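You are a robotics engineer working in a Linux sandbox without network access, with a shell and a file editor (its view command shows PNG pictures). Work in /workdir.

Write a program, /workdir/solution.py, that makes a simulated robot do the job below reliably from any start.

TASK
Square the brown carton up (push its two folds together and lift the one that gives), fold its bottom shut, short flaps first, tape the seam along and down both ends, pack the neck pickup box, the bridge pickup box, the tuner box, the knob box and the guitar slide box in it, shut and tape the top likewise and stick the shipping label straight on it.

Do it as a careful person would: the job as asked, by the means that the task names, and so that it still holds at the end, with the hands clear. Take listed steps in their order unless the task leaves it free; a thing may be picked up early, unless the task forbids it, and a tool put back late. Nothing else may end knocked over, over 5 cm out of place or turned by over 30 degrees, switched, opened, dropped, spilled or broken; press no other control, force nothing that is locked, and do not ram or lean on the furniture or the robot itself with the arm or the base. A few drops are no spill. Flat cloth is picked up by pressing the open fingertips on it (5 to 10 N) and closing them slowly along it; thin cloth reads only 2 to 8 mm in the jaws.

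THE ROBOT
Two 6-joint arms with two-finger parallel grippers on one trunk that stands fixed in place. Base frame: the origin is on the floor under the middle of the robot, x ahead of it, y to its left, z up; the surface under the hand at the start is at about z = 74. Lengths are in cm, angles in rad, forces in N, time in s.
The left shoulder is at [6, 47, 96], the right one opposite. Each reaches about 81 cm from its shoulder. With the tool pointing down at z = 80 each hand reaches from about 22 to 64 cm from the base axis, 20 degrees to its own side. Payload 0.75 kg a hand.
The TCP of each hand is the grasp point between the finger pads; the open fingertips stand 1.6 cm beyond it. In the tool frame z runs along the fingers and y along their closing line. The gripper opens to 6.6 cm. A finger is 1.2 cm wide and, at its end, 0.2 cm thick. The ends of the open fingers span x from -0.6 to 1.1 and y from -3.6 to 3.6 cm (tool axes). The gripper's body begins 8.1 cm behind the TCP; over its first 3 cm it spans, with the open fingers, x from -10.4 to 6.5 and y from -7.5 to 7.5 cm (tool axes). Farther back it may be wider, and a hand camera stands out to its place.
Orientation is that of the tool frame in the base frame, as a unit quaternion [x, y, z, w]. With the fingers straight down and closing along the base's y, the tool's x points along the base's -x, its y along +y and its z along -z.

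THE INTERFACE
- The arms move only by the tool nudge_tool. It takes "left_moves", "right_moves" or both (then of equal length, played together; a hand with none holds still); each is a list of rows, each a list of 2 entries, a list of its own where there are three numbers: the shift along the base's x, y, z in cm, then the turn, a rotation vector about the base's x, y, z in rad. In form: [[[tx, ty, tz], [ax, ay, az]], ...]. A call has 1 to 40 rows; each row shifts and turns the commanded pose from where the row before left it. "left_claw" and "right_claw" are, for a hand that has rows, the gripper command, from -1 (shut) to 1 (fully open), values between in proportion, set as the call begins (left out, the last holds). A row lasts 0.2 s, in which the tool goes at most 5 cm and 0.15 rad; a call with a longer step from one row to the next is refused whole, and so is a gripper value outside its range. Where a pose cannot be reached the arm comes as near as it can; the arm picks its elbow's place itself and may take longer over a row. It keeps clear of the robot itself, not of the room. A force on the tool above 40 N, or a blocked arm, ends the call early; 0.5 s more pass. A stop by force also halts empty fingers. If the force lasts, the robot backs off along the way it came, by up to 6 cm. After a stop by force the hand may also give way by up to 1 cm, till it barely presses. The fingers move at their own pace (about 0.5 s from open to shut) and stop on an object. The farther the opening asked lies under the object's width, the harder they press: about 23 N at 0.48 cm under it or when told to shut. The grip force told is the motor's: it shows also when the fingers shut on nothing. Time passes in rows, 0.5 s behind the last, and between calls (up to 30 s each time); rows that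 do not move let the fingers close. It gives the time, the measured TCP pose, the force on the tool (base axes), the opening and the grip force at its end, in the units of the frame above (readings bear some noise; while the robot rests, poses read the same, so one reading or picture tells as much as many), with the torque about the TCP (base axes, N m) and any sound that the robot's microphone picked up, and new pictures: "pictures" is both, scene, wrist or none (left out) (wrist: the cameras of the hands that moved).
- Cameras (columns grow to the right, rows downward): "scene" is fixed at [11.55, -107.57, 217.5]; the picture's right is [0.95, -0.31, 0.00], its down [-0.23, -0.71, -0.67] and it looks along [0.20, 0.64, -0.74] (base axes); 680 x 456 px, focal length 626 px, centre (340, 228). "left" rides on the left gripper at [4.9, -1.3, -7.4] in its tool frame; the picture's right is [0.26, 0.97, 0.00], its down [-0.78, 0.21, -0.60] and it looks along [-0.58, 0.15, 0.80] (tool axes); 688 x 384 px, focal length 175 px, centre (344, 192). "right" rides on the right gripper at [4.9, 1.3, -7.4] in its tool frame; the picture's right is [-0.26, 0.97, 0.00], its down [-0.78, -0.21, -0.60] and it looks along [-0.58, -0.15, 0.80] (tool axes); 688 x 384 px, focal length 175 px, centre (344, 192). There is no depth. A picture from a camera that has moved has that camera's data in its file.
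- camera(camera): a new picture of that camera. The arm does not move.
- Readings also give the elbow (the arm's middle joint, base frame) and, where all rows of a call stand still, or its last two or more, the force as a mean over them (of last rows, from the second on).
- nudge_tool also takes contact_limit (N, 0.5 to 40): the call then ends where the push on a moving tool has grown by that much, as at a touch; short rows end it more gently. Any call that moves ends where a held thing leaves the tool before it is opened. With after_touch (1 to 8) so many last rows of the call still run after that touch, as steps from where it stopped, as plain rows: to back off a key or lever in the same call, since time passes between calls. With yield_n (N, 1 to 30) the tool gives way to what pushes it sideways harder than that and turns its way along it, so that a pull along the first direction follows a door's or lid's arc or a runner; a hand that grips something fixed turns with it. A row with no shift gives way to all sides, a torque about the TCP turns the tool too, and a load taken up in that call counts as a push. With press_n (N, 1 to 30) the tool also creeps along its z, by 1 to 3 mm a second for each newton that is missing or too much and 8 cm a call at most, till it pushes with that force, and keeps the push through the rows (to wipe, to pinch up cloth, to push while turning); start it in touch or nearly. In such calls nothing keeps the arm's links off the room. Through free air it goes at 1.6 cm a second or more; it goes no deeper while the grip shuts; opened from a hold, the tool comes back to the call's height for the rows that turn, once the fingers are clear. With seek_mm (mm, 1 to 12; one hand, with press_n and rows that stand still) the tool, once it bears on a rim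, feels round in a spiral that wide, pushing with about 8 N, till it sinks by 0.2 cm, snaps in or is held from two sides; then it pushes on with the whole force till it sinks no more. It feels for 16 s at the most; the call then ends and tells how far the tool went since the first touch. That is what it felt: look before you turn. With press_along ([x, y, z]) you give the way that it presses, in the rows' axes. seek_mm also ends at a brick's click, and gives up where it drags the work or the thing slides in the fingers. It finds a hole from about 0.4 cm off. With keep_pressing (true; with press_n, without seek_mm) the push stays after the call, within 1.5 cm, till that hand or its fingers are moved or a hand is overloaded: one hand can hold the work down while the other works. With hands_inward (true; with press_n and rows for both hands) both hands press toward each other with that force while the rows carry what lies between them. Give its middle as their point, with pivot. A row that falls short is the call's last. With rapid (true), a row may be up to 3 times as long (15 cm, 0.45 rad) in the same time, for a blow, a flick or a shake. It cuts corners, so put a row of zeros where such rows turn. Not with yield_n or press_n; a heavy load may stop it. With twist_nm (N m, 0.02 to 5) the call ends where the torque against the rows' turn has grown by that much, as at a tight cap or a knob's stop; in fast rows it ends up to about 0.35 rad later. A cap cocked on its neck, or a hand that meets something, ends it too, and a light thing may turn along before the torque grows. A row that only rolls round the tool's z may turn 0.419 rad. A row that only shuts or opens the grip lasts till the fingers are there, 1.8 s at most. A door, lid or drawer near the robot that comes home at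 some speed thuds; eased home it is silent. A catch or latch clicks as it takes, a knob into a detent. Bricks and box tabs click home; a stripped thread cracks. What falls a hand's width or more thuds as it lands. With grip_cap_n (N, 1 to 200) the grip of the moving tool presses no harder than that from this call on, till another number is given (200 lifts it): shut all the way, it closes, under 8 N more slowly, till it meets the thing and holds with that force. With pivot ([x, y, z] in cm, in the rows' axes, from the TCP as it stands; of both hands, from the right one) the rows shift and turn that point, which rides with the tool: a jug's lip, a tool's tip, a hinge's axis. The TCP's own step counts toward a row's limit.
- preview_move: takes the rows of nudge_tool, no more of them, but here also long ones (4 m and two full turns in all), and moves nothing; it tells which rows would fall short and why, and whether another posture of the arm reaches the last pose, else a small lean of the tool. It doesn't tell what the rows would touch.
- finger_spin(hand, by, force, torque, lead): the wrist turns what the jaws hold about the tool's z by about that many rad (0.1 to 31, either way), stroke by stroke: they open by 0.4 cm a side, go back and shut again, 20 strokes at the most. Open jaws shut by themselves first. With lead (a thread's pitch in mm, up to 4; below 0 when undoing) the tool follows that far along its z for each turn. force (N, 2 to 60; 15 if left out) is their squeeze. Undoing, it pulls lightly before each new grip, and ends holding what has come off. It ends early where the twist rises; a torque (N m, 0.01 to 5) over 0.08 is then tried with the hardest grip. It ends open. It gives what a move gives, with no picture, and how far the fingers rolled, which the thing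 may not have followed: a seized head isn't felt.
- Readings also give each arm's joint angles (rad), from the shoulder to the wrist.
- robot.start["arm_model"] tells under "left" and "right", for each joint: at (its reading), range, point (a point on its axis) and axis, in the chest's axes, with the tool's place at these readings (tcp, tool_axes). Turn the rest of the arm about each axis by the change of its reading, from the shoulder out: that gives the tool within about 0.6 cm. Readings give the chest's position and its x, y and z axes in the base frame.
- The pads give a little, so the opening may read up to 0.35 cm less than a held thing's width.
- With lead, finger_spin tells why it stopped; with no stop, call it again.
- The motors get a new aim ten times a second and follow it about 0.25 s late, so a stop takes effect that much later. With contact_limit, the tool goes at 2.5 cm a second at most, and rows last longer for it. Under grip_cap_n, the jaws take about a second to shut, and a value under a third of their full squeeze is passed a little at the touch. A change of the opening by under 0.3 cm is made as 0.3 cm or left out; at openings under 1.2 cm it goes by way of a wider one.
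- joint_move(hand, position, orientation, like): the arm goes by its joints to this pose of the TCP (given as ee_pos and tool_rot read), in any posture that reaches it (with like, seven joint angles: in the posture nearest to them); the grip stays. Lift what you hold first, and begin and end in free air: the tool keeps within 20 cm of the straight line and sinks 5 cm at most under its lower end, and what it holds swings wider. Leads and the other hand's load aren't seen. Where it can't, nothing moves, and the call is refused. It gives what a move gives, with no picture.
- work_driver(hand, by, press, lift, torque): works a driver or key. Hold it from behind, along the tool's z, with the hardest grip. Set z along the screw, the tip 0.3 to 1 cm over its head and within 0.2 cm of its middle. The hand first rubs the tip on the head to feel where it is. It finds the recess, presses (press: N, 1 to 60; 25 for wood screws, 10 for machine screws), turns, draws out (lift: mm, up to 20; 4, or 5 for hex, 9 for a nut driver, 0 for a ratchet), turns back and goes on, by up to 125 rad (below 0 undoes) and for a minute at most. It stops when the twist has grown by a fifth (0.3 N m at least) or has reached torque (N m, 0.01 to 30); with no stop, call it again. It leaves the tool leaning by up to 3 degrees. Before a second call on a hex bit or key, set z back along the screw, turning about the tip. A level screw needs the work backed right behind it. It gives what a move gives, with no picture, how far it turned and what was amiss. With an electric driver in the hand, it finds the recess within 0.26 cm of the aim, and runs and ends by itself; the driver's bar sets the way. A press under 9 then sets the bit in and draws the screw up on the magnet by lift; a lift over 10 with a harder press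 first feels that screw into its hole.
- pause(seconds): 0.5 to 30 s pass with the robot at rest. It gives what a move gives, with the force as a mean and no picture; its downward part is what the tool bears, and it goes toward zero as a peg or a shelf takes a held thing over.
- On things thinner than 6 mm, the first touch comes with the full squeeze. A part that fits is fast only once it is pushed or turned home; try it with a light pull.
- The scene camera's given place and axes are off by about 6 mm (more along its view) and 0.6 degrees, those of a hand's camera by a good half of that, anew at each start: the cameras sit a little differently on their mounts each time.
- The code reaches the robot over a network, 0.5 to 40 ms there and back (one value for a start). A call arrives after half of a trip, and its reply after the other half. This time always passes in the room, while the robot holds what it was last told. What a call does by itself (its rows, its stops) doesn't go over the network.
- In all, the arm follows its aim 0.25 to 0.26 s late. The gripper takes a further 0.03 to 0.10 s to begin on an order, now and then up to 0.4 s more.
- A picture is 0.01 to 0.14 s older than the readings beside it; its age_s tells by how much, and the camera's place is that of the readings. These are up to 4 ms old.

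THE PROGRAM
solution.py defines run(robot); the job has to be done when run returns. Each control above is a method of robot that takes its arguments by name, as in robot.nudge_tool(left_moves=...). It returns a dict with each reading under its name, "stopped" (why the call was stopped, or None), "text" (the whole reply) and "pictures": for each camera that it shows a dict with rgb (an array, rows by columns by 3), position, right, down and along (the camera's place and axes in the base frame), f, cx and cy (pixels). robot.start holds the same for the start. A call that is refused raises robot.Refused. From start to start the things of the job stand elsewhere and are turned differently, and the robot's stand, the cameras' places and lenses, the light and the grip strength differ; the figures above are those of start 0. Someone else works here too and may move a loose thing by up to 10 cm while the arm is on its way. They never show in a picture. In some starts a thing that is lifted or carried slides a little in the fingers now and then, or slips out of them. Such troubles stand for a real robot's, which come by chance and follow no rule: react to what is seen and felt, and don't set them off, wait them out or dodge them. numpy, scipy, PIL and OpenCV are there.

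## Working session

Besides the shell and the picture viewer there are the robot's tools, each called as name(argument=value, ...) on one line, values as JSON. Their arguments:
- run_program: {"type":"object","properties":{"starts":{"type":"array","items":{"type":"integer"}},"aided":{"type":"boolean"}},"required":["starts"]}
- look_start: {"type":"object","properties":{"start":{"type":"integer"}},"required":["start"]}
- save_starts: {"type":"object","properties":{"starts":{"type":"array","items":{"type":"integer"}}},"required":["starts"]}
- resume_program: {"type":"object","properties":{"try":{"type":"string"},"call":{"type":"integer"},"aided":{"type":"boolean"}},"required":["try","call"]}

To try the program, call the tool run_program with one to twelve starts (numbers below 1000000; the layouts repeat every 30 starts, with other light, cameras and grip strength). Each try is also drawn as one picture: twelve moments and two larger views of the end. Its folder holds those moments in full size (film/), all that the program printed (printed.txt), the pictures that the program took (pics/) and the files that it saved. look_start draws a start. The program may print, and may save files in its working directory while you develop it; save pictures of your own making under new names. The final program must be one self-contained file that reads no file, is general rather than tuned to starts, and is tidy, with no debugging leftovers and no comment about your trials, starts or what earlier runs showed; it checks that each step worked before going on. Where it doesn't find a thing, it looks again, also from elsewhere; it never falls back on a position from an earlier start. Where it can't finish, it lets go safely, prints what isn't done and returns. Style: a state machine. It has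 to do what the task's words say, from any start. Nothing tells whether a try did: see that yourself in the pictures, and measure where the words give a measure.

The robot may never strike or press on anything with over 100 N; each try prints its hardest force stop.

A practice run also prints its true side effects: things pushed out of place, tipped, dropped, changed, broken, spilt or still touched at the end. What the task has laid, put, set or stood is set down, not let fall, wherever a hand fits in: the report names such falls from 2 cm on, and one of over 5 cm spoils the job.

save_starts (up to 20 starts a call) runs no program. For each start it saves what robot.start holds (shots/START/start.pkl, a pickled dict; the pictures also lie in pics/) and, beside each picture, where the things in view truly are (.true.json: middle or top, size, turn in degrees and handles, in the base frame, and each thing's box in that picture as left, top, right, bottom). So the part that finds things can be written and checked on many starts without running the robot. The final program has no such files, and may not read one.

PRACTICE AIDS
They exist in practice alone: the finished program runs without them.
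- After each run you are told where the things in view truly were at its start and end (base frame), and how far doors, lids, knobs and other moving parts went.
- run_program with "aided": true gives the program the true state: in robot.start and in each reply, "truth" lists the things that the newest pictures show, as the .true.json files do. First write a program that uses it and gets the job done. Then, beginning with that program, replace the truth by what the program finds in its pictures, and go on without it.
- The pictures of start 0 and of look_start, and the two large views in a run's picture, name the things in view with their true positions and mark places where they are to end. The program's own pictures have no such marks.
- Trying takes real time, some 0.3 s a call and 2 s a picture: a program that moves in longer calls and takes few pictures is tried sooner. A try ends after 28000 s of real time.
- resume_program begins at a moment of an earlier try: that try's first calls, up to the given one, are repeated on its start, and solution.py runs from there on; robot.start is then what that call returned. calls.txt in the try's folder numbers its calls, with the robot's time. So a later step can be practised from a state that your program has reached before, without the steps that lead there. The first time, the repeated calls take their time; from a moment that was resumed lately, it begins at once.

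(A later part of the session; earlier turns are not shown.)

```bash
cd /workdir && cat new/job.py new/pack.py new/dev.py
```

```text
# ---------------------------------------------------------------- the state machine

class Job(Packing):
    """Each state does one step, checks it and gives the next state; a step that fails is let go of and tried again."""
    STATES = ('survey', 'park_gun', 'clear_bench', 'bring_to_bench', 'square_up', 'stand_carton', 'fold_bottom', 'tape_bottom',
              'turn_over', 'open_top', 'pack_boxes', 'fold_top', 'tape_top', 'put_label', 'return_gun', 'done')
    TRIES = 6

    def __init__(self, robot):
        super().__init__(robot)
        self.state, self.failures = self.STATES[0], Counter()

    def work(self):
        while self.state != 'done':
            try:
                self.state = getattr(self, self.state)() or self.STATES[self.STATES.index(self.state) + 1]
            except (Failed, self.robot.Refused, np.linalg.LinAlgError, cv2.error) as why:
                print('%s: %s' % (self.state, why))
                self.failures[self.state] += 1
                self.let_go(why)
                if self.failures[self.state] == self.TRIES:
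                    print('Not done:', ', '.join(self.STATES[self.STATES.index(self.state):-1]))
                    return

    def let_go(self, why):
        """Sets down what is held, and takes the hands up and away."""
        for arm in self.arm.values():
            arm.reset()
        if isinstance(why, Slipped):
            self.load = None
        for step in [self.unload, self.unload, self.lower, self.withdraw] + [lambda h=h: self.rest(h) for h in HANDS]:
            with suppress(Failed, self.robot.Refused):
                step()

    def unload(self):
        if self.load:
            self.load[1]()

    def lower(self):
        """Lets a load that could not be put in its place down on what is under it."""
        (hand, _), self.load, height = self.load or (None, None), None, np.inf
        while hand and self.arm[hand].pose.p[2] < height - 1:
            height = self.arm[hand].pose.p[2]
            self.press(hand, 5, rows=25)

    def withdraw(self):
        self.grip(**{h: min(6.6, arm.width + 1.5) for h, arm in self.arm.items() if not (self.nipped and arm is self.left)})
        self.move(**{h: back_off(arm.goal, 4) if arm.goal.R[2, 2] > -.77 else arm.raised(arm.goal, arm.goal.p[2] + 4)
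                     for h, arm in self.arm.items()}, step=1)

    def survey(self):
        self.travel(95, **VANTAGES[0], left_claw=1, right_claw=1)
        views = self.look('right')
        self.rest('right')
        views += self.look('scene', 'left')
        for thing in [self.flat, self.gun, self.label] + self.items:
            if not self.pick_out(thing, views):
                self.find(thing, *HANDS)
        self.see_wall()

    def park_gun(self):
        self.move_gun(PARK)

    def clear_bench(self):
        for item in self.items * 2:
            inner, hands = {'left': 19, 'right': 32}[item.hand], self.fold_points(self.fold_place())
            if (item.corners(item.pose)[:, 1] * SIDE[item.hand]).min() < inner or clearance(hands, item.boxes()) < .6:
                self.move_aside(item, inner + 5, hands)

    def bring_to_bench(self):
        if self.failures['bring_to_bench']:
            for thing in [self.flat] + self.items:
                self.find(thing, *HANDS)
            self.rest()
            self.clear_bench()
        shift, turn = self.find(self.flat, *HANDS).gap(BENCH)
        if shift > 2 or turn > .09:
            if clearance(self.fold_points(self.fold_place()), self.label.boxes()) < .3:
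                self.push_flat()
            self.carry_flat()
        shift, turn = self.flat.pose.gap(BENCH)
        if shift > 2.5 or turn > .11:
            raise Failed('the flat carton did not come to the bench')

    def square_up(self):
        if self.failures['square_up']:
            if self.see_tube(3, 25, 50, 75, 90) > 80:
                return
            if self.flat.angle < 10 and self.flat.pose.gap(BENCH)[0] > 3:
                return 'bring_to_bench'
        self.pin_flat((.56, .66, .46)[self.failures['square_up'] % 3])
        if not self.lift_fold():
            raise Failed('the fold did not give')

    def stand_carton(self):
        if not self.carton:
            self.stand_up()
        self.find_carton()

    def fold_bottom(self):
        self.fold_flaps(107, 3.6)

    def fold_flaps(self, deepest, low):
        again = self.failures[self.state]
        if again:
            self.see_flaps()
            if self.displaced(MIDDLE, 4.5):
                self.shift(MIDDLE)
                self.rest()
                self.see_flaps()
        loose = self.carton.upper[:2].min() < 72
        if loose:
            if again and self.carton.upper[2:].max() > -5:
                self.splay_longs(35)
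            if self.carton.upper[2:].min() < -25:
                self.gather()
            self.fold_shorts(deepest)
            self.pinch_near(low)
        self.fold_far(pinching=loose)
        self.fold_near()
        if self.carton.upper[:2].min() < 72 or self.carton.upper[2:].min() < 30:
            raise Failed('the flaps are not folded in')

    def displaced(self, spot, by):
        """Whether the carton stands more than so many cm, or the like in its turn, off a spot."""
        shift, turn = self.carton.frame.gap(spot + UP * (self.carton.frame.p[2] - TABLE))
        return max(shift, 20 * turn) > by

    def tape_bottom(self):
        self.find_carton()
        if not self.taped:
            if self.displaced(STATION, 3.5):
                self.shift(STATION)
            self.tape_seam()
        self.taped = False
        if min(self.tape_cover()) < .8:
            raise Failed('the tape does not cover the seam and both ends')

    def turn_over(self):
        if self.failures['turn_over']:
            self.to_ends()
            self.see_stance()
        if self.carton.on_skirt:
            self.flip(MIDDLE + (-1, 0, 0))

    def open_top(self):
        self.splay_shorts()
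        self.splay_longs(100)
        if self.carton.upper.max() > -15:
            raise Failed('the flaps do not stay open')
        self.rest()

    def pack_boxes(self):
        for item in self.items:
            if item.pose:
                other = HANDS[item.hand == 'left']
                if self.arm[other].goal.gap(REST[other])[0] > 5:
                    self.rest(other)
                self.pack(item)
                self.failures[self.state] = 0
        self.rest('right')

    def fold_top(self):
        self.fold_flaps(103, 3.9)

    def tape_top(self):
        self.tape_bottom()

    def put_label(self):
        if not self.nipped and not (self.failures['put_label'] and self.see_label() is not None):
            clear = level_pose(42, np.clip(self.gun_home.p[1] + 25, -2, 12), 20)
            self.find_carton()
            if self.displaced(clear, 3.5):
                self.shift(clear)
            self.rest('right')
            self.peel_label()
        if self.nipped:
            self.stick_label()
        label = self.see_label()
        if label is None:
            raise Failed('the label is not on the carton')
        if abs(label[2]) > 8:
            print('Not done well: the label lies %.0f degrees askew' % abs(label[2]))
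        self.rest()

    def return_gun(self):
        self.move_gun(self.gun_home)


def run(robot):
    Job(robot).work()


# ---------------------------------------------------------------- packing and labelling

FLOOR = -4.5
LABEL_X = -3.6


def nip(y, z, lean, twist):
    """The left hand with its fingers closing upright, pointing along +y, `lean` degrees down and `twist` degrees aside."""
    return place((0, y, z), tool(90, 90 - lean, 90) @ Ry(twist))


class Packing(Taping):
    """`nipped` tells, while the left hand holds the label, its twist on it and the length that stands out of its fingers."""
    nipped = None

    def pack(self, item):
        self.pick(item)
        if self.grasp.R[2, 2] > -np.cos(np.radians(28)):
            self.set_down(item, self.free_spot(item, 22))
            self.pick(item)
        hand, (under, down, end), width, height = item.hand, item.berth, self.span(item), item.size[2]

        def at(y, lean, up):
            return self.carton.frame @ Pose((1, y, FLOOR + under + height - .1 + up), Rx(-SIDE[hand] * lean) @ tool(0, PITCH))
        above = at(SIDE[hand] * 3.5, 4, 15.5 - under)
        self.travel(93.5, **{hand: above}, holding=True)
        self.see_carton('scene', hand)
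        for down, end in (down, end), np.negative((down, end)):
            self.reach(**{hand: [at(*down, 8 - under), at(*down, 4.5 - under / 2)]}, holding=True)
            self.move(**{hand: [at(*down, 1), at(*end, 1)]}, step=.6, free=False, holding=True)
            self.press(hand, 5, rows=6)
            if self.arm[hand].width < width - 1.5:
                raise Slipped('the %s has left the fingers' % item.name)
            if self.carton.frame.local(self.arm[hand].pose.p)[2] < DEEP / 2 - .8:
                break
            self.move(**{hand: at(*end, 8 - under)}, holding=True)
        else:
            raise Failed('the %s does not go down into the carton' % item.name)
        self.grip(**{hand: width + .8})
        self.load = item.pose = None
        self.move(**{hand: [at(*end, 2.5), at(end[0] * .6, end[1], 8 - under), above]}, step=1.5)

    def plan_nip(self):
        """The least twist of the hand at the label that keeps the arm clear of the carton, the robot's stand and the wall."""
        def cost(twist):
            poses = [self.label.pose @ nip(*step, twist) for step in ((-4.1, 0, 12), (-9, .5, 12), (-13, 7, 12))]
            room = clearance(np.vstack([pose(HAND_POINTS) for pose in poses]), [(self.carton.frame, (WIDE, LONG, DEEP + .5)), STAND])
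            return abs(twist) / 10 + 3 * max(0, 2.5 - room) + 30 * max(0, .15 - min(map(self.left.margin, poses)))
        return min(range(-35, 36, 5), key=cost)

    def peel_label(self):
        """Draws the label off its feeder."""
        def hover(pose):
            self.swing('left', pose @ nip(-9, 6, 25, self.plan_nip()), -1, left_claw=claw(3))
            self.reach(left=pose @ nip(-8, .5, 12, self.plan_nip()))
        self.find(self.label, 'right')
        label, twist = self.close_on(self.label, hover, 'left'), self.plan_nip()
        self.move(left=label @ nip(-7, 0, 12, twist), step=.8)
        for edge in vec(4.15, 4.7, 5.1) + abs(twist) / 120:
            self.reach(left=label @ nip(-edge, 0, 12, twist), step=.8)
            self.grip(left=0, wait=6)
            if self.left.width < .25:
                break
            self.grip(left=3, wait=6)
        else:
            raise Failed('the fingers catch the feeder along with the label')
        for y, z, step in (1.4, .5, .4), (4.9, 2, .6), (8.9, 7, 1):
            self.move(left=label @ nip(-edge - y, z, 12, twist), step=step, free=False)
        self.nipped = twist, 5.7 + edge

    def stick_label(self):
        """Lays the label on the near long flap, free end first, and rubs it down."""
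        self.rest('right', at={'right': self.carton.frame @ from_end('right', 19, 14)})
        box, (twist, length) = self.see_carton('scene', 'right'), self.nipped
        hold = lambda y, z, turn=0: box @ Pose((LABEL_X, 0, 0), Rz(180)) @ nip(-y, z, 22, turn)
        arc = lambda angle: hold(length * np.cos(np.radians(angle)) - 5.7, 5.2 + length * np.sin(np.radians(angle)), twist)
        dab = lambda x, y, z=5.4: box @ place((LABEL_X + x, y, z), tool(75, 40))
        self.move(left=self.left.goal + UP * 4)
        self.swing('left', arc(38) + UP * 3, -1)
        self.reach(left=arc(38) + UP)
        box = self.see_carton()
        self.reach(left=arc(38) + UP)
        self.move(left=[arc(a) for a in (30, 18, 10, 4)], step=.6)
        self.travel(92, right=dab(0, -3, 7), right_claw=-1)
        self.press('right', 8, keep=True)
        self.nipped = None
        self.move(left=arc(4) + UP * .5, left_claw=claw(1.2), wait=5)
        self.move(left=arc(4) + UP * .6 + box.R[:, 1] * 4, step=.6)
        self.move(left=[hold(13.5, 7), hold(13.5, 3.3), hold(11.1, 3.3)], step=1, free=False)
        self.rub('right', dab(0, 5), 6, step=.5)
        for x in (-2.4, 2.4):
            self.move(right=[self.right.goal + UP * 1.2, dab(x, -4.8, 6.4)])
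            self.press('right', 6, rows=6)
            self.rub('right', dab(x, 5), 6, step=.7)
        self.move(right=[dab(0, 4, 8), dab(0, -10, 14)], left=[hold(14, 4), hold(15, 16)])

    def see_label(self):
        """The label's (x, y, yaw) on the carton, or None where it does not show there."""
        box = self.find_carton()
        body = self.carton.shape(self.carton.figures())
        shape = lambda f: np.vstack([body, posed(STICKER, box @ Pose((f[0], f[1], 5.5), Rz(f[2])))])
        fit = self.best_fit(shape, [vec(LABEL_X, 0, 0)], (1.5, 1.5, 8), self.views)
        if fit:
            spots = box(grid((-3, -5, 5.4), (3, 5, 5.4), (7, 11, 1)) @ Rz(fit.figures[2]).T + (*fit.figures[:2], 0))
            white = np.concatenate([likeness(view.at(spots), WHITE) > 0 for view in self.views])
            return fit.figures if white.sum() > .4 * len(white) else None

# ======== dev harness: logs only
import builtins,pickle,traceback,time,base64,zlib,sys
DEVLINE=sys._getframe().f_lineno
MOCK=globals().get('MOCK',False); STOP=globals().get('STOP','done'); RESUME=globals().get('RESUME')
np.set_printoptions(precision=1,suppress=True,linewidth=200,legacy='1.25')
_LOG=open('log.txt','w'); _TR=open('trace.txt','w'); REC=[]; LESSONS=[]; STATES={}; TRUTH={}; FRESH={}
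def log(*a): builtins.print(*a,file=_LOG); _LOG.flush(); trace(*a)
def trace(*a): builtins.print(*a,file=_TR); _TR.flush()
def print(*a): builtins.print(*a); log('!!!',*a)
def caller(n=2):
    fs=[f for f in traceback.extract_stack() if 'solution' in f.filename and f.lineno<DEVLINE and f.name not in SKIP]
    return '>'.join(f'{f.name}:{f.lineno}' for f in fs[-n:])
SKIP={'work','run','nudge','move','reach','travel','swing','sweep','grip','press','rub','feel','clamp','look','<lambda>','best_fit','learn','pick_out','spot','see_carton','see_tube','<listcomp>'}
PARTS={'front bottom flap':((0,-5.05,-8.15),(-1,0,0)),'front top flap':((0,5.05,-8.15),(1,0,0)),'back bottom flap':((0,-5.05,8.15),(1,0,0)),'back top flap':((0,5.05,8.15),(-1,0,0)),
 'right bottom flap':((11.15,-4.7,0),(0,0,-1)),'right top flap':((11.15,4.7,0),(0,0,1)),'left bottom flap':((-11.15,-4.7,0),(0,0,1)),'left top flap':((-11.15,4.7,0),(0,0,-1)),
 'right wall':((11.15,0,0),(0,-1,0)),'left wall':((-11.15,0,0),(0,-1,0)),'back wall':((0,0,8.15),(0,-1,0))}
def true_box(T):
    wl=[T['brown carton '+n]['now'] if n!='back wall' else 180-T['brown carton '+n]['now'] for n in ('right wall','left wall','back wall') if 'brown carton '+n in T]
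    if not wl: return None
    th=wl[0]; s,c=np.sin(np.radians(th)),np.cos(np.radians(th)); M=np.array([[1,0,c],[0,1,0],[0,0,s]]); A=[];B=[];a=[];bb=[]
    for n,(p,ax) in PARTS.items():
        t=T.get('brown carton '+n)
        if t: A.append(M@p+(0,0,.15*c*(1 if n.split()[0] in('left','back') else -1)));B.append(t['centre' if 'wall' in n else 'pivot']);a.append(M@ax);bb.append(t['axis'])
    if len(A)<3: return None
    A,B,a,bb=(np.array(x,float) for x in (A,B,a,bb))
    R=Rotation.align_vectors(np.vstack([B-B.mean(0),bb*8]),np.vstack([A-A.mean(0),a*8]))[0].as_matrix(); K=Pose(B.mean(0)-R@A.mean(0),R)
    v=R[:,1]; end='top' if v[2]>0 else 'bottom'; names=('left','right','back','front') if end=='top' else ('left','right','front','back')
    fl=' '.join('%.0f'%T[k]['now'] if (k:='brown carton %s %s flap'%(n,end)) in T else '?' for n in names)
    tilt=np.degrees(np.arccos(min(1,np.abs(R[2]).max())))
    return K,th,'%s y%.1f t%.0f w%.0f [%s]'%(K.p,wrap(heading(R[:,0])+90,180),tilt,th,fl)
class Spy:
    def __init__(s,robot): s.r=robot; s.start=robot.start; s.Refused=robot.Refused; s.n=0; s.pic=2; s.job=None; s.note(robot.start)
    def note(s,o):
        for t in o.get('truth') or []: TRUTH[t['name']]=FRESH[t['name']]=t
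    def __getattr__(s,name):
        def call(**k):
            s.n+=1
            if name!='camera': FRESH.clear()
            o=getattr(s.r,name)(**k); s.note(o)
            if not MOCK: REC.append((name,{a:b for a,b in o.items() if a not in('pictures','arm_model')},{c:{a:b for a,b in p.items() if a!='rgb'} for c,p in (o.get('pictures') or {}).items()} if name=='camera' else None,caller()))
            if name=='camera': s.pic+=1; return o
            extra=[l for l in o.get('text','').split('\n') if l and not l.startswith(('left_','right_','time_s','chest','left joints','right joints','truth','stopped','picture','stops so'))]
            if o.get('stopped'): log('STOP',s.n,caller(),o['stopped'][:110])
            if extra: log('  TXT',s.n,caller(1),str(extra)[:200])
            b=s.job
            if b:
                b.take(o); F=b.carton.frame if b.carton else Pose(); hs=[h for h in HANDS if h+'_moves' in k or k.get('hand')==h]; tb=true_box(FRESH)
                trace(s.n,'%.0f'%o['time_s'],caller(),'P%d'%k['press_n'] if 'press_n' in k else '',*['%s%s>%s F%s w%.1f'%(h[0],F.local(b.arm[h].pose(TIP)),b.arm[h].goal(TIP)-b.arm[h].pose(TIP),b.arm[h].force.round().astype(int),b.arm[h].width) for h in hs],tb[2] if tb else '')
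            return o
        return call
_bf=Eyes.best_fit
def best_fit(b,shape,guesses,spread,views,bar=.3):
    t0=time.process_time(); fits=[Fit(shape,g,spread,views,b.errors,bar) for g in guesses]; own=getattr(shape,'__self__',None)
    _F=globals()['Fit']; it=iter(fits); globals()['Fit']=lambda *a,**k:next(it)
    try: fit=_bf(b,shape,guesses,spread,views,bar)
    finally: globals()['Fit']=_F
    f=fit or max(fits,key=lambda f:f.merit,default=None); head='%s #%d p%d %s'%(caller(1),b.robot.n,b.robot.pic,''.join(v.camera[0] for v in views))
    if not f: log('see',head,'no guess'); return fit
    x=f.figures; tb=true_box(FRESH); head+=' %sq%.2f/%d m%.0f z%.0f'%('' if fit else 'REJECT ',f.quality,f.count,f.merit,f.z@f.z)
    if isinstance(own,Thing) and own is not b.flat:
        t=FRESH.get('red tape gun' if own is b.gun else own.name)
        log('see',head,own.name[:6],x[:3],*([x[3:]] if own.tumbled else []),'d%s %.0f t%.0f z%.1f'%(x[:2]-t['centre'][:2],wrap(x[2]-t['yaw'],180),t['tilt'],t['centre'][2]-TABLE-own.height) if t else '')
    elif len(x)==3:
        t=FRESH.get('shipping label'); F=b.carton.frame; log('see',head,'label',x,*([F.local(t['centre']),wrap(t['yaw']-F.yaw,180)] if t else []))
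    elif len(x)==5: log('see',head,'lag',x,tb and tb[2])
    elif len(x)<5:
        P=tb and tb[0](-8.15*np.cos(np.radians(tb[1])),0,-8.15*np.sin(np.radians(tb[1])))
        log('see',head,'tube',x,'d%s %.1f true w%.0f z%.1f'%(x[:2]-P[:2],wrap(x[2]-heading(tb[0].R[:,0])),tb[1],P[2]-TABLE) if tb else '')
    else:
        c=x[-13:]; log('see',head,*(['gun',x[:6]] if len(x)>13 else []),'box',c[:3],'w%.0f'%c[4],c[5:9].round().astype(int),*(['d%s %.1f'%(c[:2]-tb[0].p[:2],wrap(c[2]-heading(tb[0].R[:,0])-90,180)),'| true',tb[2][tb[2].index(' t')+1:],'z%.1f'%(tb[0].p[2]-c[3])] if tb else []))
    if globals().get('ONFIT'): ONFIT(b,f,head)
    return fit
Eyes.best_fit=best_fit
_learn=Errors.learn
class Site:
    def __init__(s,site,unrest): s.site,s.unrest=site,unrest
def learn(e,views,H,g): LESSONS.append(([(v.site,v.unrest) for v in views],H,g)); _learn(e,views,H,g)
Errors.learn=learn
def plain(x): return {k:((v.p,v.R) if isinstance(v,Pose) else v) for k,v in x.items()}
def snapshot(b):
    P=lambda p:p and (p.p,p.R)
    return dict(state=b.state,lessons=len(LESSONS),tints=dict(b.tints),poses=[P(t.pose) for t in [b.flat,b.gun,b.label]+b.items],home=P(b.gun_home),wall=b.left.wall,
      carton=b.carton and (P(b.carton.frame),b.carton.upper.copy(),b.carton.lower.copy()),arms={h:(a.aim,a.sent,a.side) for h,a in b.arm.items()},call=b.robot.n)
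def restore(b,S,L):
    P=lambda p:p and Pose(*p)
    for sites,H,g in L: b.errors.learn([Site(*x) for x in sites],H,g)
    b.state,b.tints,b.gun_home=S['state'],S['tints'],P(S['home']); b.robot.n=S['call']; b.left.wall=S.get('wall',62); b.flat.angle=90. if S['state']=='stand_carton' else 2.
    for t,p in zip([b.flat,b.gun,b.label]+b.items,S['poses']): t.pose=P(p)
    if S['carton']: b.carton=Carton(P(S['carton'][0]),*S['carton'][1:])
    for h,x in S['arms'].items(): b.arm[h].aim,b.arm[h].sent,b.arm[h].side=x
_tc=Job.tape_cover
def tape_cover(b):
    r=[1] if MOCK else _tc(b); log('tape cover',b.robot.n,np.array(r)*100); return r
Job.tape_cover=tape_cover
_sw=Job.see_wall
def see_wall(b): _sw(b); log('wall',b.left.wall)
Job.see_wall=see_wall
class Halt(BaseException): pass
def staged(name):
    inner=getattr(Job,name)
    def state(b):
        if b.state!=name: return inner(b)
        STATES[b.robot.n]=snapshot(b); log('=====',name,'call',b.robot.n,'t',b.reply['time_s'],'cpu %.0f'%time.process_time())
        if name==STOP: raise Halt
        try: return inner(b)
        except Failed as e:
            if not MOCK and not globals().get('REPLAY'):
                for c in CAMERAS: b.robot.camera(camera=c)
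                tb=true_box(FRESH); log('   at failure p%d'%b.robot.pic,tb and tb[2],[f'{f.name}:{f.lineno}' for f in traceback.extract_tb(e.__traceback__)][1:])
            elif globals().get('REPLAY'):
                for c in CAMERAS: b.robot.camera(camera=c)
            if sum(b.failures.values())>=globals().get('GIVEUP',4): log('!!! giving up:',e); raise Halt
            raise
    setattr(Job,name,state)
for _n in Job.STATES[:-1]: staged(_n)
def run(robot):
    spy=Spy(robot); b=Job(spy); spy.job=b
    if RESUME: restore(b,*pickle.loads(zlib.decompress(base64.b64decode(RESUME))))
    if globals().get('SETUP'): SETUP(b)
    try: b.work()
    except Halt: pass
    except Exception: log('CRASH',traceback.format_exc()); builtins.print('CRASH',traceback.format_exc()[-400:])
    finally:
        log('END',b.state,b.reply['time_s'],'cpu %.0f'%time.process_time(),dict(b.failures)); builtins.print('END',b.state,dict(b.failures))
        if not MOCK and not globals().get('REPLAY'): pickle.dump(dict(rec=REC,lessons=LESSONS,states=STATES,start={k:v for k,v in robot.start.items()},resume=RESUME),open('data.pkl','wb'))
```

```bash
cd /workdir && cat new/eyes.py new/things.py synth.py
```

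```text
STAND = Pose((0, 0, 41.5)), (32, 130, 83)
REST = {'left': place((36, 36, 102), tool(-25, 10)), 'right': place((26, -64, 95), tool(-40, 20))}
VANTAGES = [{'left': REST['left'], 'right': place((38, -24, 102), tool(25, 10))},
            {'left': place((42, 32, 100), tool(25, 0)), 'right': place((36, -44, 100), tool(25, 0))},
            {'left': place((48, 32, 100), tool(-45, 20)), 'right': place((48, -38, 100), tool(25, 20))},
            {'left': place((42, 38, 100), tool(-45, 0)), 'right': place((48, -26, 100), tool(45, 0))}]


class Eyes(Body):
    """The robot with its cameras, and what it has seen."""

    def __init__(self, robot):
        super().__init__(robot)
        self.errors, self.tints, self.views = Errors(self.arm), {}, []
        self.flat, self.gun, self.label, self.items, self.carton = Tube(), Gun(), the_label(), the_items(), None

    def look(self, *cameras, loaded=()):
        """New views, with the arms left out of them. A `loaded` hand bears on something, which bends its arm."""
        views = []
        for camera in cameras or CAMERAS:
            view = View(self.robot.camera(camera=camera)['pictures'][camera], camera, self.arm)
            view.site, view.unrest = self.errors.site(view), 3.5 if camera in loaded else 1
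            view.error = self.errors.predict([view])[0]
            for arm in self.arm.values():
                for piece in arm.pieces() if arm is not view.arm else ():
                    view.hide(piece)
            if camera not in self.tints:
                self.tints[camera] = view.table_tint()
            view.balance(self.tints[camera])
            views.append(view)
        return views

    def best_fit(self, shape, guesses, spread, views, bar=.3):
        """The best of the fits from several guesses, or None where none of them is borne out."""
        fits = [Fit(shape, guess, spread, views, self.errors, bar) for guess in guesses]
        return max((fit for fit in fits if fit.merit > 3 and fit.quality > bar + .06), key=lambda fit: fit.merit, default=None)

    def learn(self, fit):
        """Corrects the arms and cameras by a clear sighting."""
        if fit.quality > .48:
            self.errors.learn(fit.views, *fit.lesson())
        for view in fit.views:
            view.error = self.errors.predict([view])[0]

    def pick_out(self, thing, views):
        """Finds a thing anywhere in the views, or more faintly where it was last; gives its pose, or None."""
        for view in views if self.carton else ():
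            view.hide(self.carton.corners())
        last = [figures_of(thing.pose)] if thing.pose else []
        fit = self.best_fit(thing.shape, thing.guesses(likely_places(views, *thing.search) + last), thing.leeway(), views)
        fit = fit or self.best_fit(thing.shape, thing.guesses(last), thing.leeway(), views, bar=.22)
        if fit:
            self.learn(fit)
            thing.adopt(fit.figures)
            return thing.pose

    def spot(self, thing, *cameras):
        """Where a thing is now, seen from where the hands are."""
        if not self.pick_out(thing, self.look(*cameras)):
            raise Failed('the %s is not to be seen' % thing.name)
        return thing.pose

    def rest(self, *hands, at=REST):
        """Takes hands up and out of the way."""
        hands = hands or HANDS
        for h in hands:
            if self.arm[h].aim[4] < 0:
                self.swing(h, REST[h], 1)
        self.travel(95, **{h: at[h] for h in hands})

    def find(self, thing, *hands):
        """Looks for a thing from where the hands are, then from other places with the free `hands`."""
        for vantage in [None] + VANTAGES:
            if vantage:
                self.rest(*hands, at=vantage)
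            if self.pick_out(thing, self.look('scene', *hands)):
                return thing.pose
        raise Failed('the %s is not to be found' % thing.name)

    def close_on(self, thing, hover, *hands):
        """Has the hands `hover` at a thing, and again if it turns out to have moved; gives its pose."""
        for _ in range(4):
            expected = thing.pose
            hover(expected)
            if not self.pick_out(thing, self.look('scene', *hands)):
                self.find(thing, *hands)
            elif np.linalg.norm(thing.pose.p - expected.p) < 1.5 and abs(wrap(thing.pose.yaw - expected.yaw, 180)) < 10:
                return thing.pose
        raise Failed('the %s keeps moving' % thing.name)

    def see_tube(self, *angles, loaded=()):
        """The angle of the lying carton's walls, looked for near the given ones."""
        guesses, views = [np.r_[figures_of(self.flat.pose), a] for a in angles], self.look(loaded=loaded)
        fit = self.best_fit(tube_faces, guesses, (1, 1, 3, 9), views) or self.best_fit(tube_faces, guesses, (4, 4, 12, 12), views)
        if not fit:
            raise Failed('the carton is not lying as it should')
        self.learn(fit)
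        self.flat.adopt(fit.figures)
        self.flat.angle = max(2., fit.figures[3])
        return self.flat.angle

    def see_wall(self):
        """Finds the wall on the left, where the table's white ends."""
        ys, score = np.arange(52, 90, .25), 0
        for view in self.look('scene', 'left'):
            shade = view.shades(np.stack(np.broadcast_arrays(np.arange(30., 76), ys[:, None], TABLE), -1))
            drop = shade[:-6] - shade[6:]
            score += np.nan_to_num(np.clip(3 * drop[..., 1] - 2 * drop[..., 2], -.1, .15) * (shade[:-6].mean(-1) > -.6)).mean(1)
        self.left.wall = ys[score.argmax() + 3] + 1

    def see_carton(self, *cameras, flaps=None, loaded=(), survey=False):
        """The frame of the upright carton, whose upper `flaps` are about as given. A `survey` tries all their angles."""
        carton, views = self.carton, self.look(*cameras, loaded=loaded)
        if flaps is not None:
            carton.upper = vec(*flaps)
        guess, spread = carton.figures(), carton.spread(1.3, 9)
        fit = self.best_fit(carton.shape, [guess], spread, views)
        if not fit or fit.quality < .5:
            places = likely_places(views, CARD, ringed(WIDE, LONG), carton.frame.p[2] + 3, BOTH_HALVES, np.arange(-60, 61, 15), 2)
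            places += [guess[:3] + (0, 0, turn) for turn in (-20, -10, 0, 10, 20)]
            fit = self.best_fit(carton.shape, [np.r_[p, guess[3:]] for p in places], carton.spread(2, 14), views)
        if fit and (survey or fit.quality < .5):
            fit = self.best_fit(carton.shape, [self.scan_flaps(fit)], carton.spread(.5, 5), views)
        if not fit:
            raise Failed('the carton is not to be seen')
        self.learn(fit)
        carton.adopt(fit.figures)
        self.views = views
        return carton.frame

    def see_stance(self):
        """Finds the carton with one end shut, and whether that end is up or down."""
        views = self.look()
        places = likely_places(views, CARD, ringed(WIDE, LONG), TABLE + 15, BOTH_HALVES, np.arange(-60, 61, 15), 2)
        stances = [Carton(level_pose(*at, height), [upper] * 4, [90 - upper] * 4)
                   for at in places + [figures_of(self.carton.frame)] for height, upper in ((ON_SKIRT, 90), (ON_BOTTOM, 0))]
        fit = self.best_fit(Carton.shape, [stance.figures() for stance in stances], stances[0].spread(2, 3), views)
        if not fit:
            raise Failed('the carton is not to be seen standing')
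        on_skirt = fit.figures[5] > 45
        self.carton = stances[not on_skirt]
        self.carton.adopt(fit.figures)

    def scan_flaps(self, fit):
        """The figures of a fit, with each upper flap at the angle that the views bear out best."""
        fit.apply()
        figures = fit.figures.copy()
        for k in (7, 8, 5, 6):
            def merit(angle):
                evidence, count = support(Carton.shape(np.r_[figures[:k], angle, figures[k + 1:]]), fit.views, 3)
                return evidence - .32 * count - 7 * (angle != figures[k])
            figures[k] = max([figures[k], *range(-60, 96, 7)], key=merit)
        return figures

    def obstacles(self, *others):
        """The boxes that hold the robot's stand, the wall and everything on the table but the `others`."""
        boxes = [box for thing in [self.flat, self.gun, self.label] + self.items if thing not in others for box in thing.boxes()]
        boxes += [STAND, (Pose((50, self.left.wall + 10, TABLE)), (200, 20, 200))]
        return boxes + ([(self.carton.frame, (29, 33, 22))] if self.carton else [])


# ---------------------------------------------------------------- the things

LONG, WIDE, DEEP, FLAP = 22.6, 16.6, 10.1, 8.0
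ON_SKIRT, ON_BOTTOM = DEEP / 2 + FLAP + .05, DEEP / 2 + .2
LEFT_HALF, RIGHT_HALF, BOTH_HALVES = ((22, 0), (74, 76)), ((26, -76), (74, 0)), ((20, -30), (70, 45))
STICKER = face((0, 0, 0), (3.8, 0, 0), (0, 5.7, 0), WHITE)


def level_pose(x, y, yaw, height=0.):
    return Pose((x, y, TABLE + height), Rz(yaw))


def figures_of(pose):
    return vec(pose.p[0], pose.p[1], pose.yaw)


def tube_faces(f):
    """The lying carton, by the (x, y, yaw) of its lowest wall and the angle of its walls."""
    s, c = np.sin(np.radians(f[3])), np.cos(np.radians(f[3]))
    middle = Pose((8.15 * c, 0, 8.15 * s + .15 * c + .15), [[0, -1, 0], [0, 0, -1], [1, 0, 0]])
    return posed(carton_faces(f[3], (0,) * 4, (0,) * 4), level_pose(*f[:3]) @ middle)


class Thing:
    """Something that lies on the table: how it looks, how it is searched for, and where it was last seen.

    Its figures begin with (x, y, yaw). It counts as `tumbled` from when it is gripped until it has been set down.
    """

    def __init__(self, name, faces, height, solids, colour, pattern, top, area, yaws, twist):
        self.name, self.faces, self.height, self.solids, self.twist = name, faces, height, solids, twist
        self.search = colour, pattern, TABLE + top, area, np.arange(*yaws)
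        self.pose, self.tumbled = None, False

    def leeway(self):
        """How far the figures may lie from a guess."""
        return 1.3, 1.3, self.twist

    def guesses(self, places):
        return places

    def placed(self, figures):
        return level_pose(*figures[:3], self.height)

    def shape(self, figures):
        return posed(self.faces, self.placed(figures))

    def adopt(self, figures):
        self.pose = self.placed(figures)

    def boxes(self):
        return [(self.pose @ Pose(middle), size) for middle, size in self.solids] if self.pose else []


class Tube(Thing):
    """The carton while it lies on a wall, with its other walls at `angle` to that one."""

    def __init__(self):
        super().__init__('flat carton', None, 0, [((8, 0, 0), (38, 26, 3))], CARD, ringed(38, 26, 8), .6, BOTH_HALVES, (-140, -39, 5), 4)
        self.angle = 2.

    def leeway(self):
        return super().leeway() + (0,)

    def shape(self, figures):
        return tube_faces(figures)

    def guesses(self, places):
        return [np.r_[at, self.angle] for at in places]


class Item(Thing):
    """A box to pack. `berth` tells what it lies on, and the (y, lean) where it goes down and where it ends."""

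    def __init__(self, name, colour, size, hand, berth):
        super().__init__(name, None, size[2] / 2, [((0, 0, 0), size)], colour, ringed(*size[:2]), .7 * size[2],
                         LEFT_HALF if hand == 'left' else RIGHT_HALF, (0, 180, 15), 22)
        self.colour, self.size, self.hand, self.berth, self.tried = colour, size, hand, berth, []

    def leeway(self):
        return super().leeway() + (0, 0, 0)

    def shape(self, figures):
        return posed(block((0, 0, 0), figures[3:], self.colour), level_pose(*figures[:3], figures[5] / 2))

    def guesses(self, places):
        a, b, c = sorted(self.size, reverse=True)
        sizes = [(a, b, c), (a, c, b), (b, c, a)] if self.tumbled else [self.size]
        return [np.r_[at + (0, 0, turn), size] for at in places for size in sizes for turn in ((0, 90) if size[0] - size[1] < 1 else (0,))]

    def adopt(self, figures):
        self.size, self.height = figures[3:], figures[5] / 2
        self.solids = [((0, 0, 0), self.size)]
        super().adopt(figures)

    def corners(self, pose, n=2):
        return pose(grid(np.divide(self.size, -2), np.divide(self.size, 2), n))


class Gun(Thing):
    """The tape gun on its side. Once `tumbled`, it may lie propped on something."""

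    def __init__(self):
        faces = np.vstack([block((-8.95, -1.8, .1), (12.7, 2.1, 2.9), RED), drum(3.5, .72, 5.45, -2.35, 2.55, ORANGE),
                           face((3.5, .72, 2.6), (3.8, 0, 0), (0, 3.8, 0), RED, 1), drum(13.9, -5, 1.3, -2.35, 2.5, ORANGE, 8)])
        pattern = [(-3, 0, 30, 14, -1), (-9, -1.8, 12, 3, .55), (3.5, .7, 6, 6, .45)]
        super().__init__('tape gun', faces, 2.9, [((6.7, 0, 0), (17.4, 12.5, 5.8)), ((-9, -1.8, 0), (12.7, 2.4, 3.6))],
                         RED, pattern, 5, RIGHT_HALF, (-180, 180, 10), 7)

    def leeway(self):
        return super().leeway() + ((.9, 7, 7) if self.tumbled else (0, 0, 0))

    def guesses(self, places):
        return [np.r_[at, lift, pitch, 0] for at in places for lift, pitch in ((0, 0), (1, 10), (1.5, -8))[:1 + 2 * self.tumbled]]

    def placed(self, figures):
        return super().placed(figures) @ Pose((0, 0, figures[3]), Ry(figures[4]) @ Rx(figures[5]))


def the_label():
    faces = np.vstack([block((0, 2.6, -3.8), (12, 11.8, 7.4), BLACK), STICKER])
    return Thing('shipping label', faces, 7.5, [((0, 2.6, -3.75), (12, 11.8, 7.5)), ((0, 0, -.5), (7.6, 11.4, 1))],
                 BLACK, [(0, 2.6, 17, 17, -.2), (0, 2.6, 12, 11.8, 1), (0, 0, 7.6, 11.4, -.8)], 7.5, ((35, 15), (74, 66)),
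                 (-135, -44, 15), 14)


def the_items():
    return [Item('neck pickup box', BLUE, (8.5, 5, 3.6), 'left', (0, (-1, 6), (-3.5, 10))),
            Item('bridge pickup box', RED, (8.5, 5, 3.6), 'left', (0, (3.5, 0), (-1.5, 7))),
            Item('tuner box', GREEN, (9, 5.2, 3.4), 'left', (0, (5.3, -5), (4.8, -3))),
            Item('knob box', YELLOW, (5.5, 5, 2.6), 'left', (3.5, (4, 0), (4, 0))),
            Item('guitar slide box', BLACK, (7.2, 3, 3), 'right', (3.6, (-2, 0), (-2, 0)))]


class Carton:
    """The upright carton: its level frame (y along its length), its walls' angle, and the flaps above and below."""

    def __init__(self, frame, upper, lower):
        self.frame, self.angle, self.upper, self.lower = frame, 90., vec(*upper), vec(*lower)

    @property
    def on_skirt(self):
        return self.lower.max() < 45

    def figures(self):
        return np.r_[figures_of(self.frame), self.frame.p[2], self.angle, self.upper, self.lower]

    def spread(self, loose, flaps):
        """How far the figures may be off: the place by `loose` cm, the upper flaps by `flaps` degrees."""
        return np.r_[loose, loose, 3.5 * loose, .1, 2.5 * self.on_skirt, np.broadcast_to(flaps, 4), [3 * self.on_skirt] * 4]

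    @staticmethod
    def shape(f):
        return posed(carton_faces(f[4], f[5:9], f[9:13]), Pose((f[0], f[1], f[3]), Rz(f[2])))

    def adopt(self, f):
        self.frame, self.angle = Pose((f[0], f[1], self.frame.p[2]), Rz(f[2])), f[4]
        self.upper = np.minimum(f[5:9], (110, 110, 90, 90))

    def corners(self):
        faces = self.shape(self.figures())
        return np.vstack([faces[:, 0] + a * faces[:, 1] + b * faces[:, 2] for a in (-1, 1) for b in (-1, 1)])


def clearance(points, boxes):
    """The least distance of the points from any of the boxes (frame, size)."""
    outs = [np.abs(frame.local(points)) - np.divide(size, 2) for frame, size in boxes]
    return min([(np.linalg.norm(np.maximum(out, 0), axis=1) + np.minimum(out.max(1), 0)).min() for out in outs], default=99.)
"""synth.py A B: kinematic runs on made-up layouts"""
import os; os.environ['OPENBLAS_NUM_THREADS']='1'
import sys,pickle,glob,re,traceback,time
from lean import *
import lean; N=lean.N; cv2.setNumThreads(1)
L=pickle.load(open('/workdir/lay.pkl','rb')); ST=[pickle.load(open('/workdir/shots/%d/start.pkl'%n,'rb')) for n in range(30)]
WALL=dict(zip(range(30),[63,64,62,61,63,66,74,64,68,64,63,62,68,62,68,62,63,63,63,63,68,62,62,68,63,62,63,69,63,62]))
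def layout(seed):
    r=np.random.default_rng(seed)
    if seed<30: return WALL[seed],[figures_of(Pose(*(L[seed][k] or L[0][k]))) for k in range(8)]
    while True:
        n=r.integers(30); wall=WALL[n]; T=[Tube(),the_label(),Gun()]+the_items(); out=[]; ok=True
        for k,t in enumerate(T):
            for _ in range(60):
                m=r.integers(30); p=L[m][k if k in (0,1,2,7) else r.integers(3,7)]
                if not p: continue
                f=figures_of(Pose(*p))+(0,wall-WALL[m],0)+r.uniform(-1,1,3)*(1.5,1.5,5 if k<3 else 90)
                t.pose=level_pose(*f,t.height); pts=np.vstack([F(grid(np.divide(s,-2),np.divide(s,2),7)) for F,s in t.boxes()])
                if pts[:,1].max()<wall-2.5 and pts[:,0].max()<71 and pts[:,0].min()>19 and all(clearance(pts,o.boxes())>(2 if k>2 else .5) for o in T[:k]): break
            else: ok=False; break
            out.append(f)
        if ok: return wall,out
class V:
    camera='x'
    def at(s,p): return np.zeros((1,3))
    def hide(s,p): pass
Eyes.look=lambda b,*a,**k:[V()]; Eyes.pick_out=lambda b,t,v:t.pose; Eyes.see_wall=lambda b:setattr(b.left,'wall',b.W)
def see_carton(b,*c,flaps=None,**k):
    if flaps is not None: b.carton.upper=np.array(flaps,float)
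    return b.carton.frame
Eyes.see_carton=see_carton; Eyes.see_tube=lambda b,*a,**k:max(a)+1; Job.see_label=lambda b:np.zeros(3); Job.tape_cover=lambda b:[1]; Job.sight_roller=lambda b:0; Job.see_lag=lambda b,f:30
Body.clamp=lambda b,h,lo,hi,w:b.grip(**{h:(lo+hi)/2}); Arm.play=lambda a,q:(np.zeros(6),np.full(6,1e-5))
SKIP={'work','run','nudge','move','reach','travel','swing','sweep','grip','press','rub','feel','clamp','<lambda>','nudge_tool','warn','<module>','check','hover','close_on'}
def where(): return '>'.join([f.name for f in traceback.extract_stack() if f.name not in SKIP][-3:])
class R:
    class Refused(Exception): pass
    def __init__(s,n): s.o={k:v for k,v in ST[n%30].items() if k!='pictures'}; s.start=dict(s.o); s.W={}
    def warn(s,k,v): k=where()+' '+k; s.W[k]=min(v,s.W.get(k,9))
    def check(s,h,P,w,q):
        b=s.job; pts=P(hand_points(w)); W=where()
        for t in [b.flat,b.gun,b.label]+b.items:
            if t is b.flat and re.search('flat|lift_fold|stand_up',W) or t is b.label and 'peel' in W or t is b.gun and re.search('gun|tape',W) or t is s.cur: continue
            c=clearance(pts,t.boxes())
            if c<0: s.warn('%s hits %s'%(h,t.name),c)
        if h=='left':
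            c=b.W-max(P(HAND_POINTS)[:,1].max()-.5,b.left.elbow(q)[1]+6.5)
            if c<0: s.warn('wall',c)
        c=clearance(pts,[STAND])
        if c<.5: s.warn(h+' stand',c)
    def nudge_tool(s,**k):
        for h in HANDS:
            if h+'_claw' in k: s.o[h+'_grip_width']=(k[h+'_claw']+1)*3.3
            if h+'_moves' not in k: continue
            A=s.job.arm[h]; P=Pose(s.o[h+'_ee_pos'],Rotation.from_quat(s.o[h+'_tool_rot']).as_matrix()); q=A.q
            for t,a in k[h+'_moves']:
                if not np.any(t) and not np.any(a): continue
                P=Pose(P.p+t,rot(a)@P.R); q2=A.solve(P,q)
                if q2 is None: s.warn(h+' unreachable',0); continue
                if abs(q2-q).max()>.6: s.warn(h+' fast joint',-abs(q2-q).max())
                q=q2; s.check(h,P,s.o[h+'_grip_width'],q)
            s.o[h+'_ee_pos']=P.p.tolist(); s.o[h+'_tool_rot']=Rotation.from_matrix(P.R).as_quat().tolist(); s.o[h+'_joint angles']=np.insert(q*A.signs,2,0).tolist()
        return dict(s.o,text='heard: rip',stopped=None)
    def joint_move(s,hand,position,orientation,like):
        s.o[hand+'_ee_pos']=position; s.o[hand+'_tool_rot']=orientation; s.o[hand+'_joint angles']=like; return dict(s.o)
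_pick=Job.pick
def pick(b,item): b.robot.cur=item; return _pick(b,item)
Job.pick=pick
_push=Job.push_flat
def push_flat(b): _push(b); b.flat.pose=b.flat.pose@Pose((4.7,0,0))
Job.push_flat=push_flat
_follow=Arm.follow
def follow(a,poses):
    Q=_follow(a,poses); d=a.forward(Q[-1]).gap(poses[-1])
    if (d[0]>1 or d[1]>.1) and 'V' in os.environ: print([f'{f.name}:{f.lineno}' for f in traceback.extract_stack()][-5:],a.name,d,poses[-1].p,Q[-1],a.aim)
    if d[0]>1 or d[1]>.1: ROBOT.warn(a.name+' short',-max(d[0],10*d[1]))
    return Q
Arm.follow=follow
if __name__=='__main__':
  for seed in (range(int(sys.argv[1]),int(sys.argv[2])) if len(sys.argv)>2 else eval(sys.argv[1])):
    wall,F=layout(seed); ROBOT=r=R(seed); r.cur=None; r.job=b=Job(r); b.W=wall; b.TRIES=2; msgs=[]; N['print']=lambda *a:msgs.append(' '.join(a))
    for t,f in zip([b.flat,b.label,b.gun]+b.items,F): t.pose=level_pose(*f,t.height)
    t0=time.time(); b.work()
    print(seed,b.state,msgs,{k:round(float(v),1) for k,v in r.W.items()},flush=True)
    if len(sys.argv)==2: print('  w',wall,' | '.join('%.0f %.0f %.0f'%tuple(f) for f in F))
```

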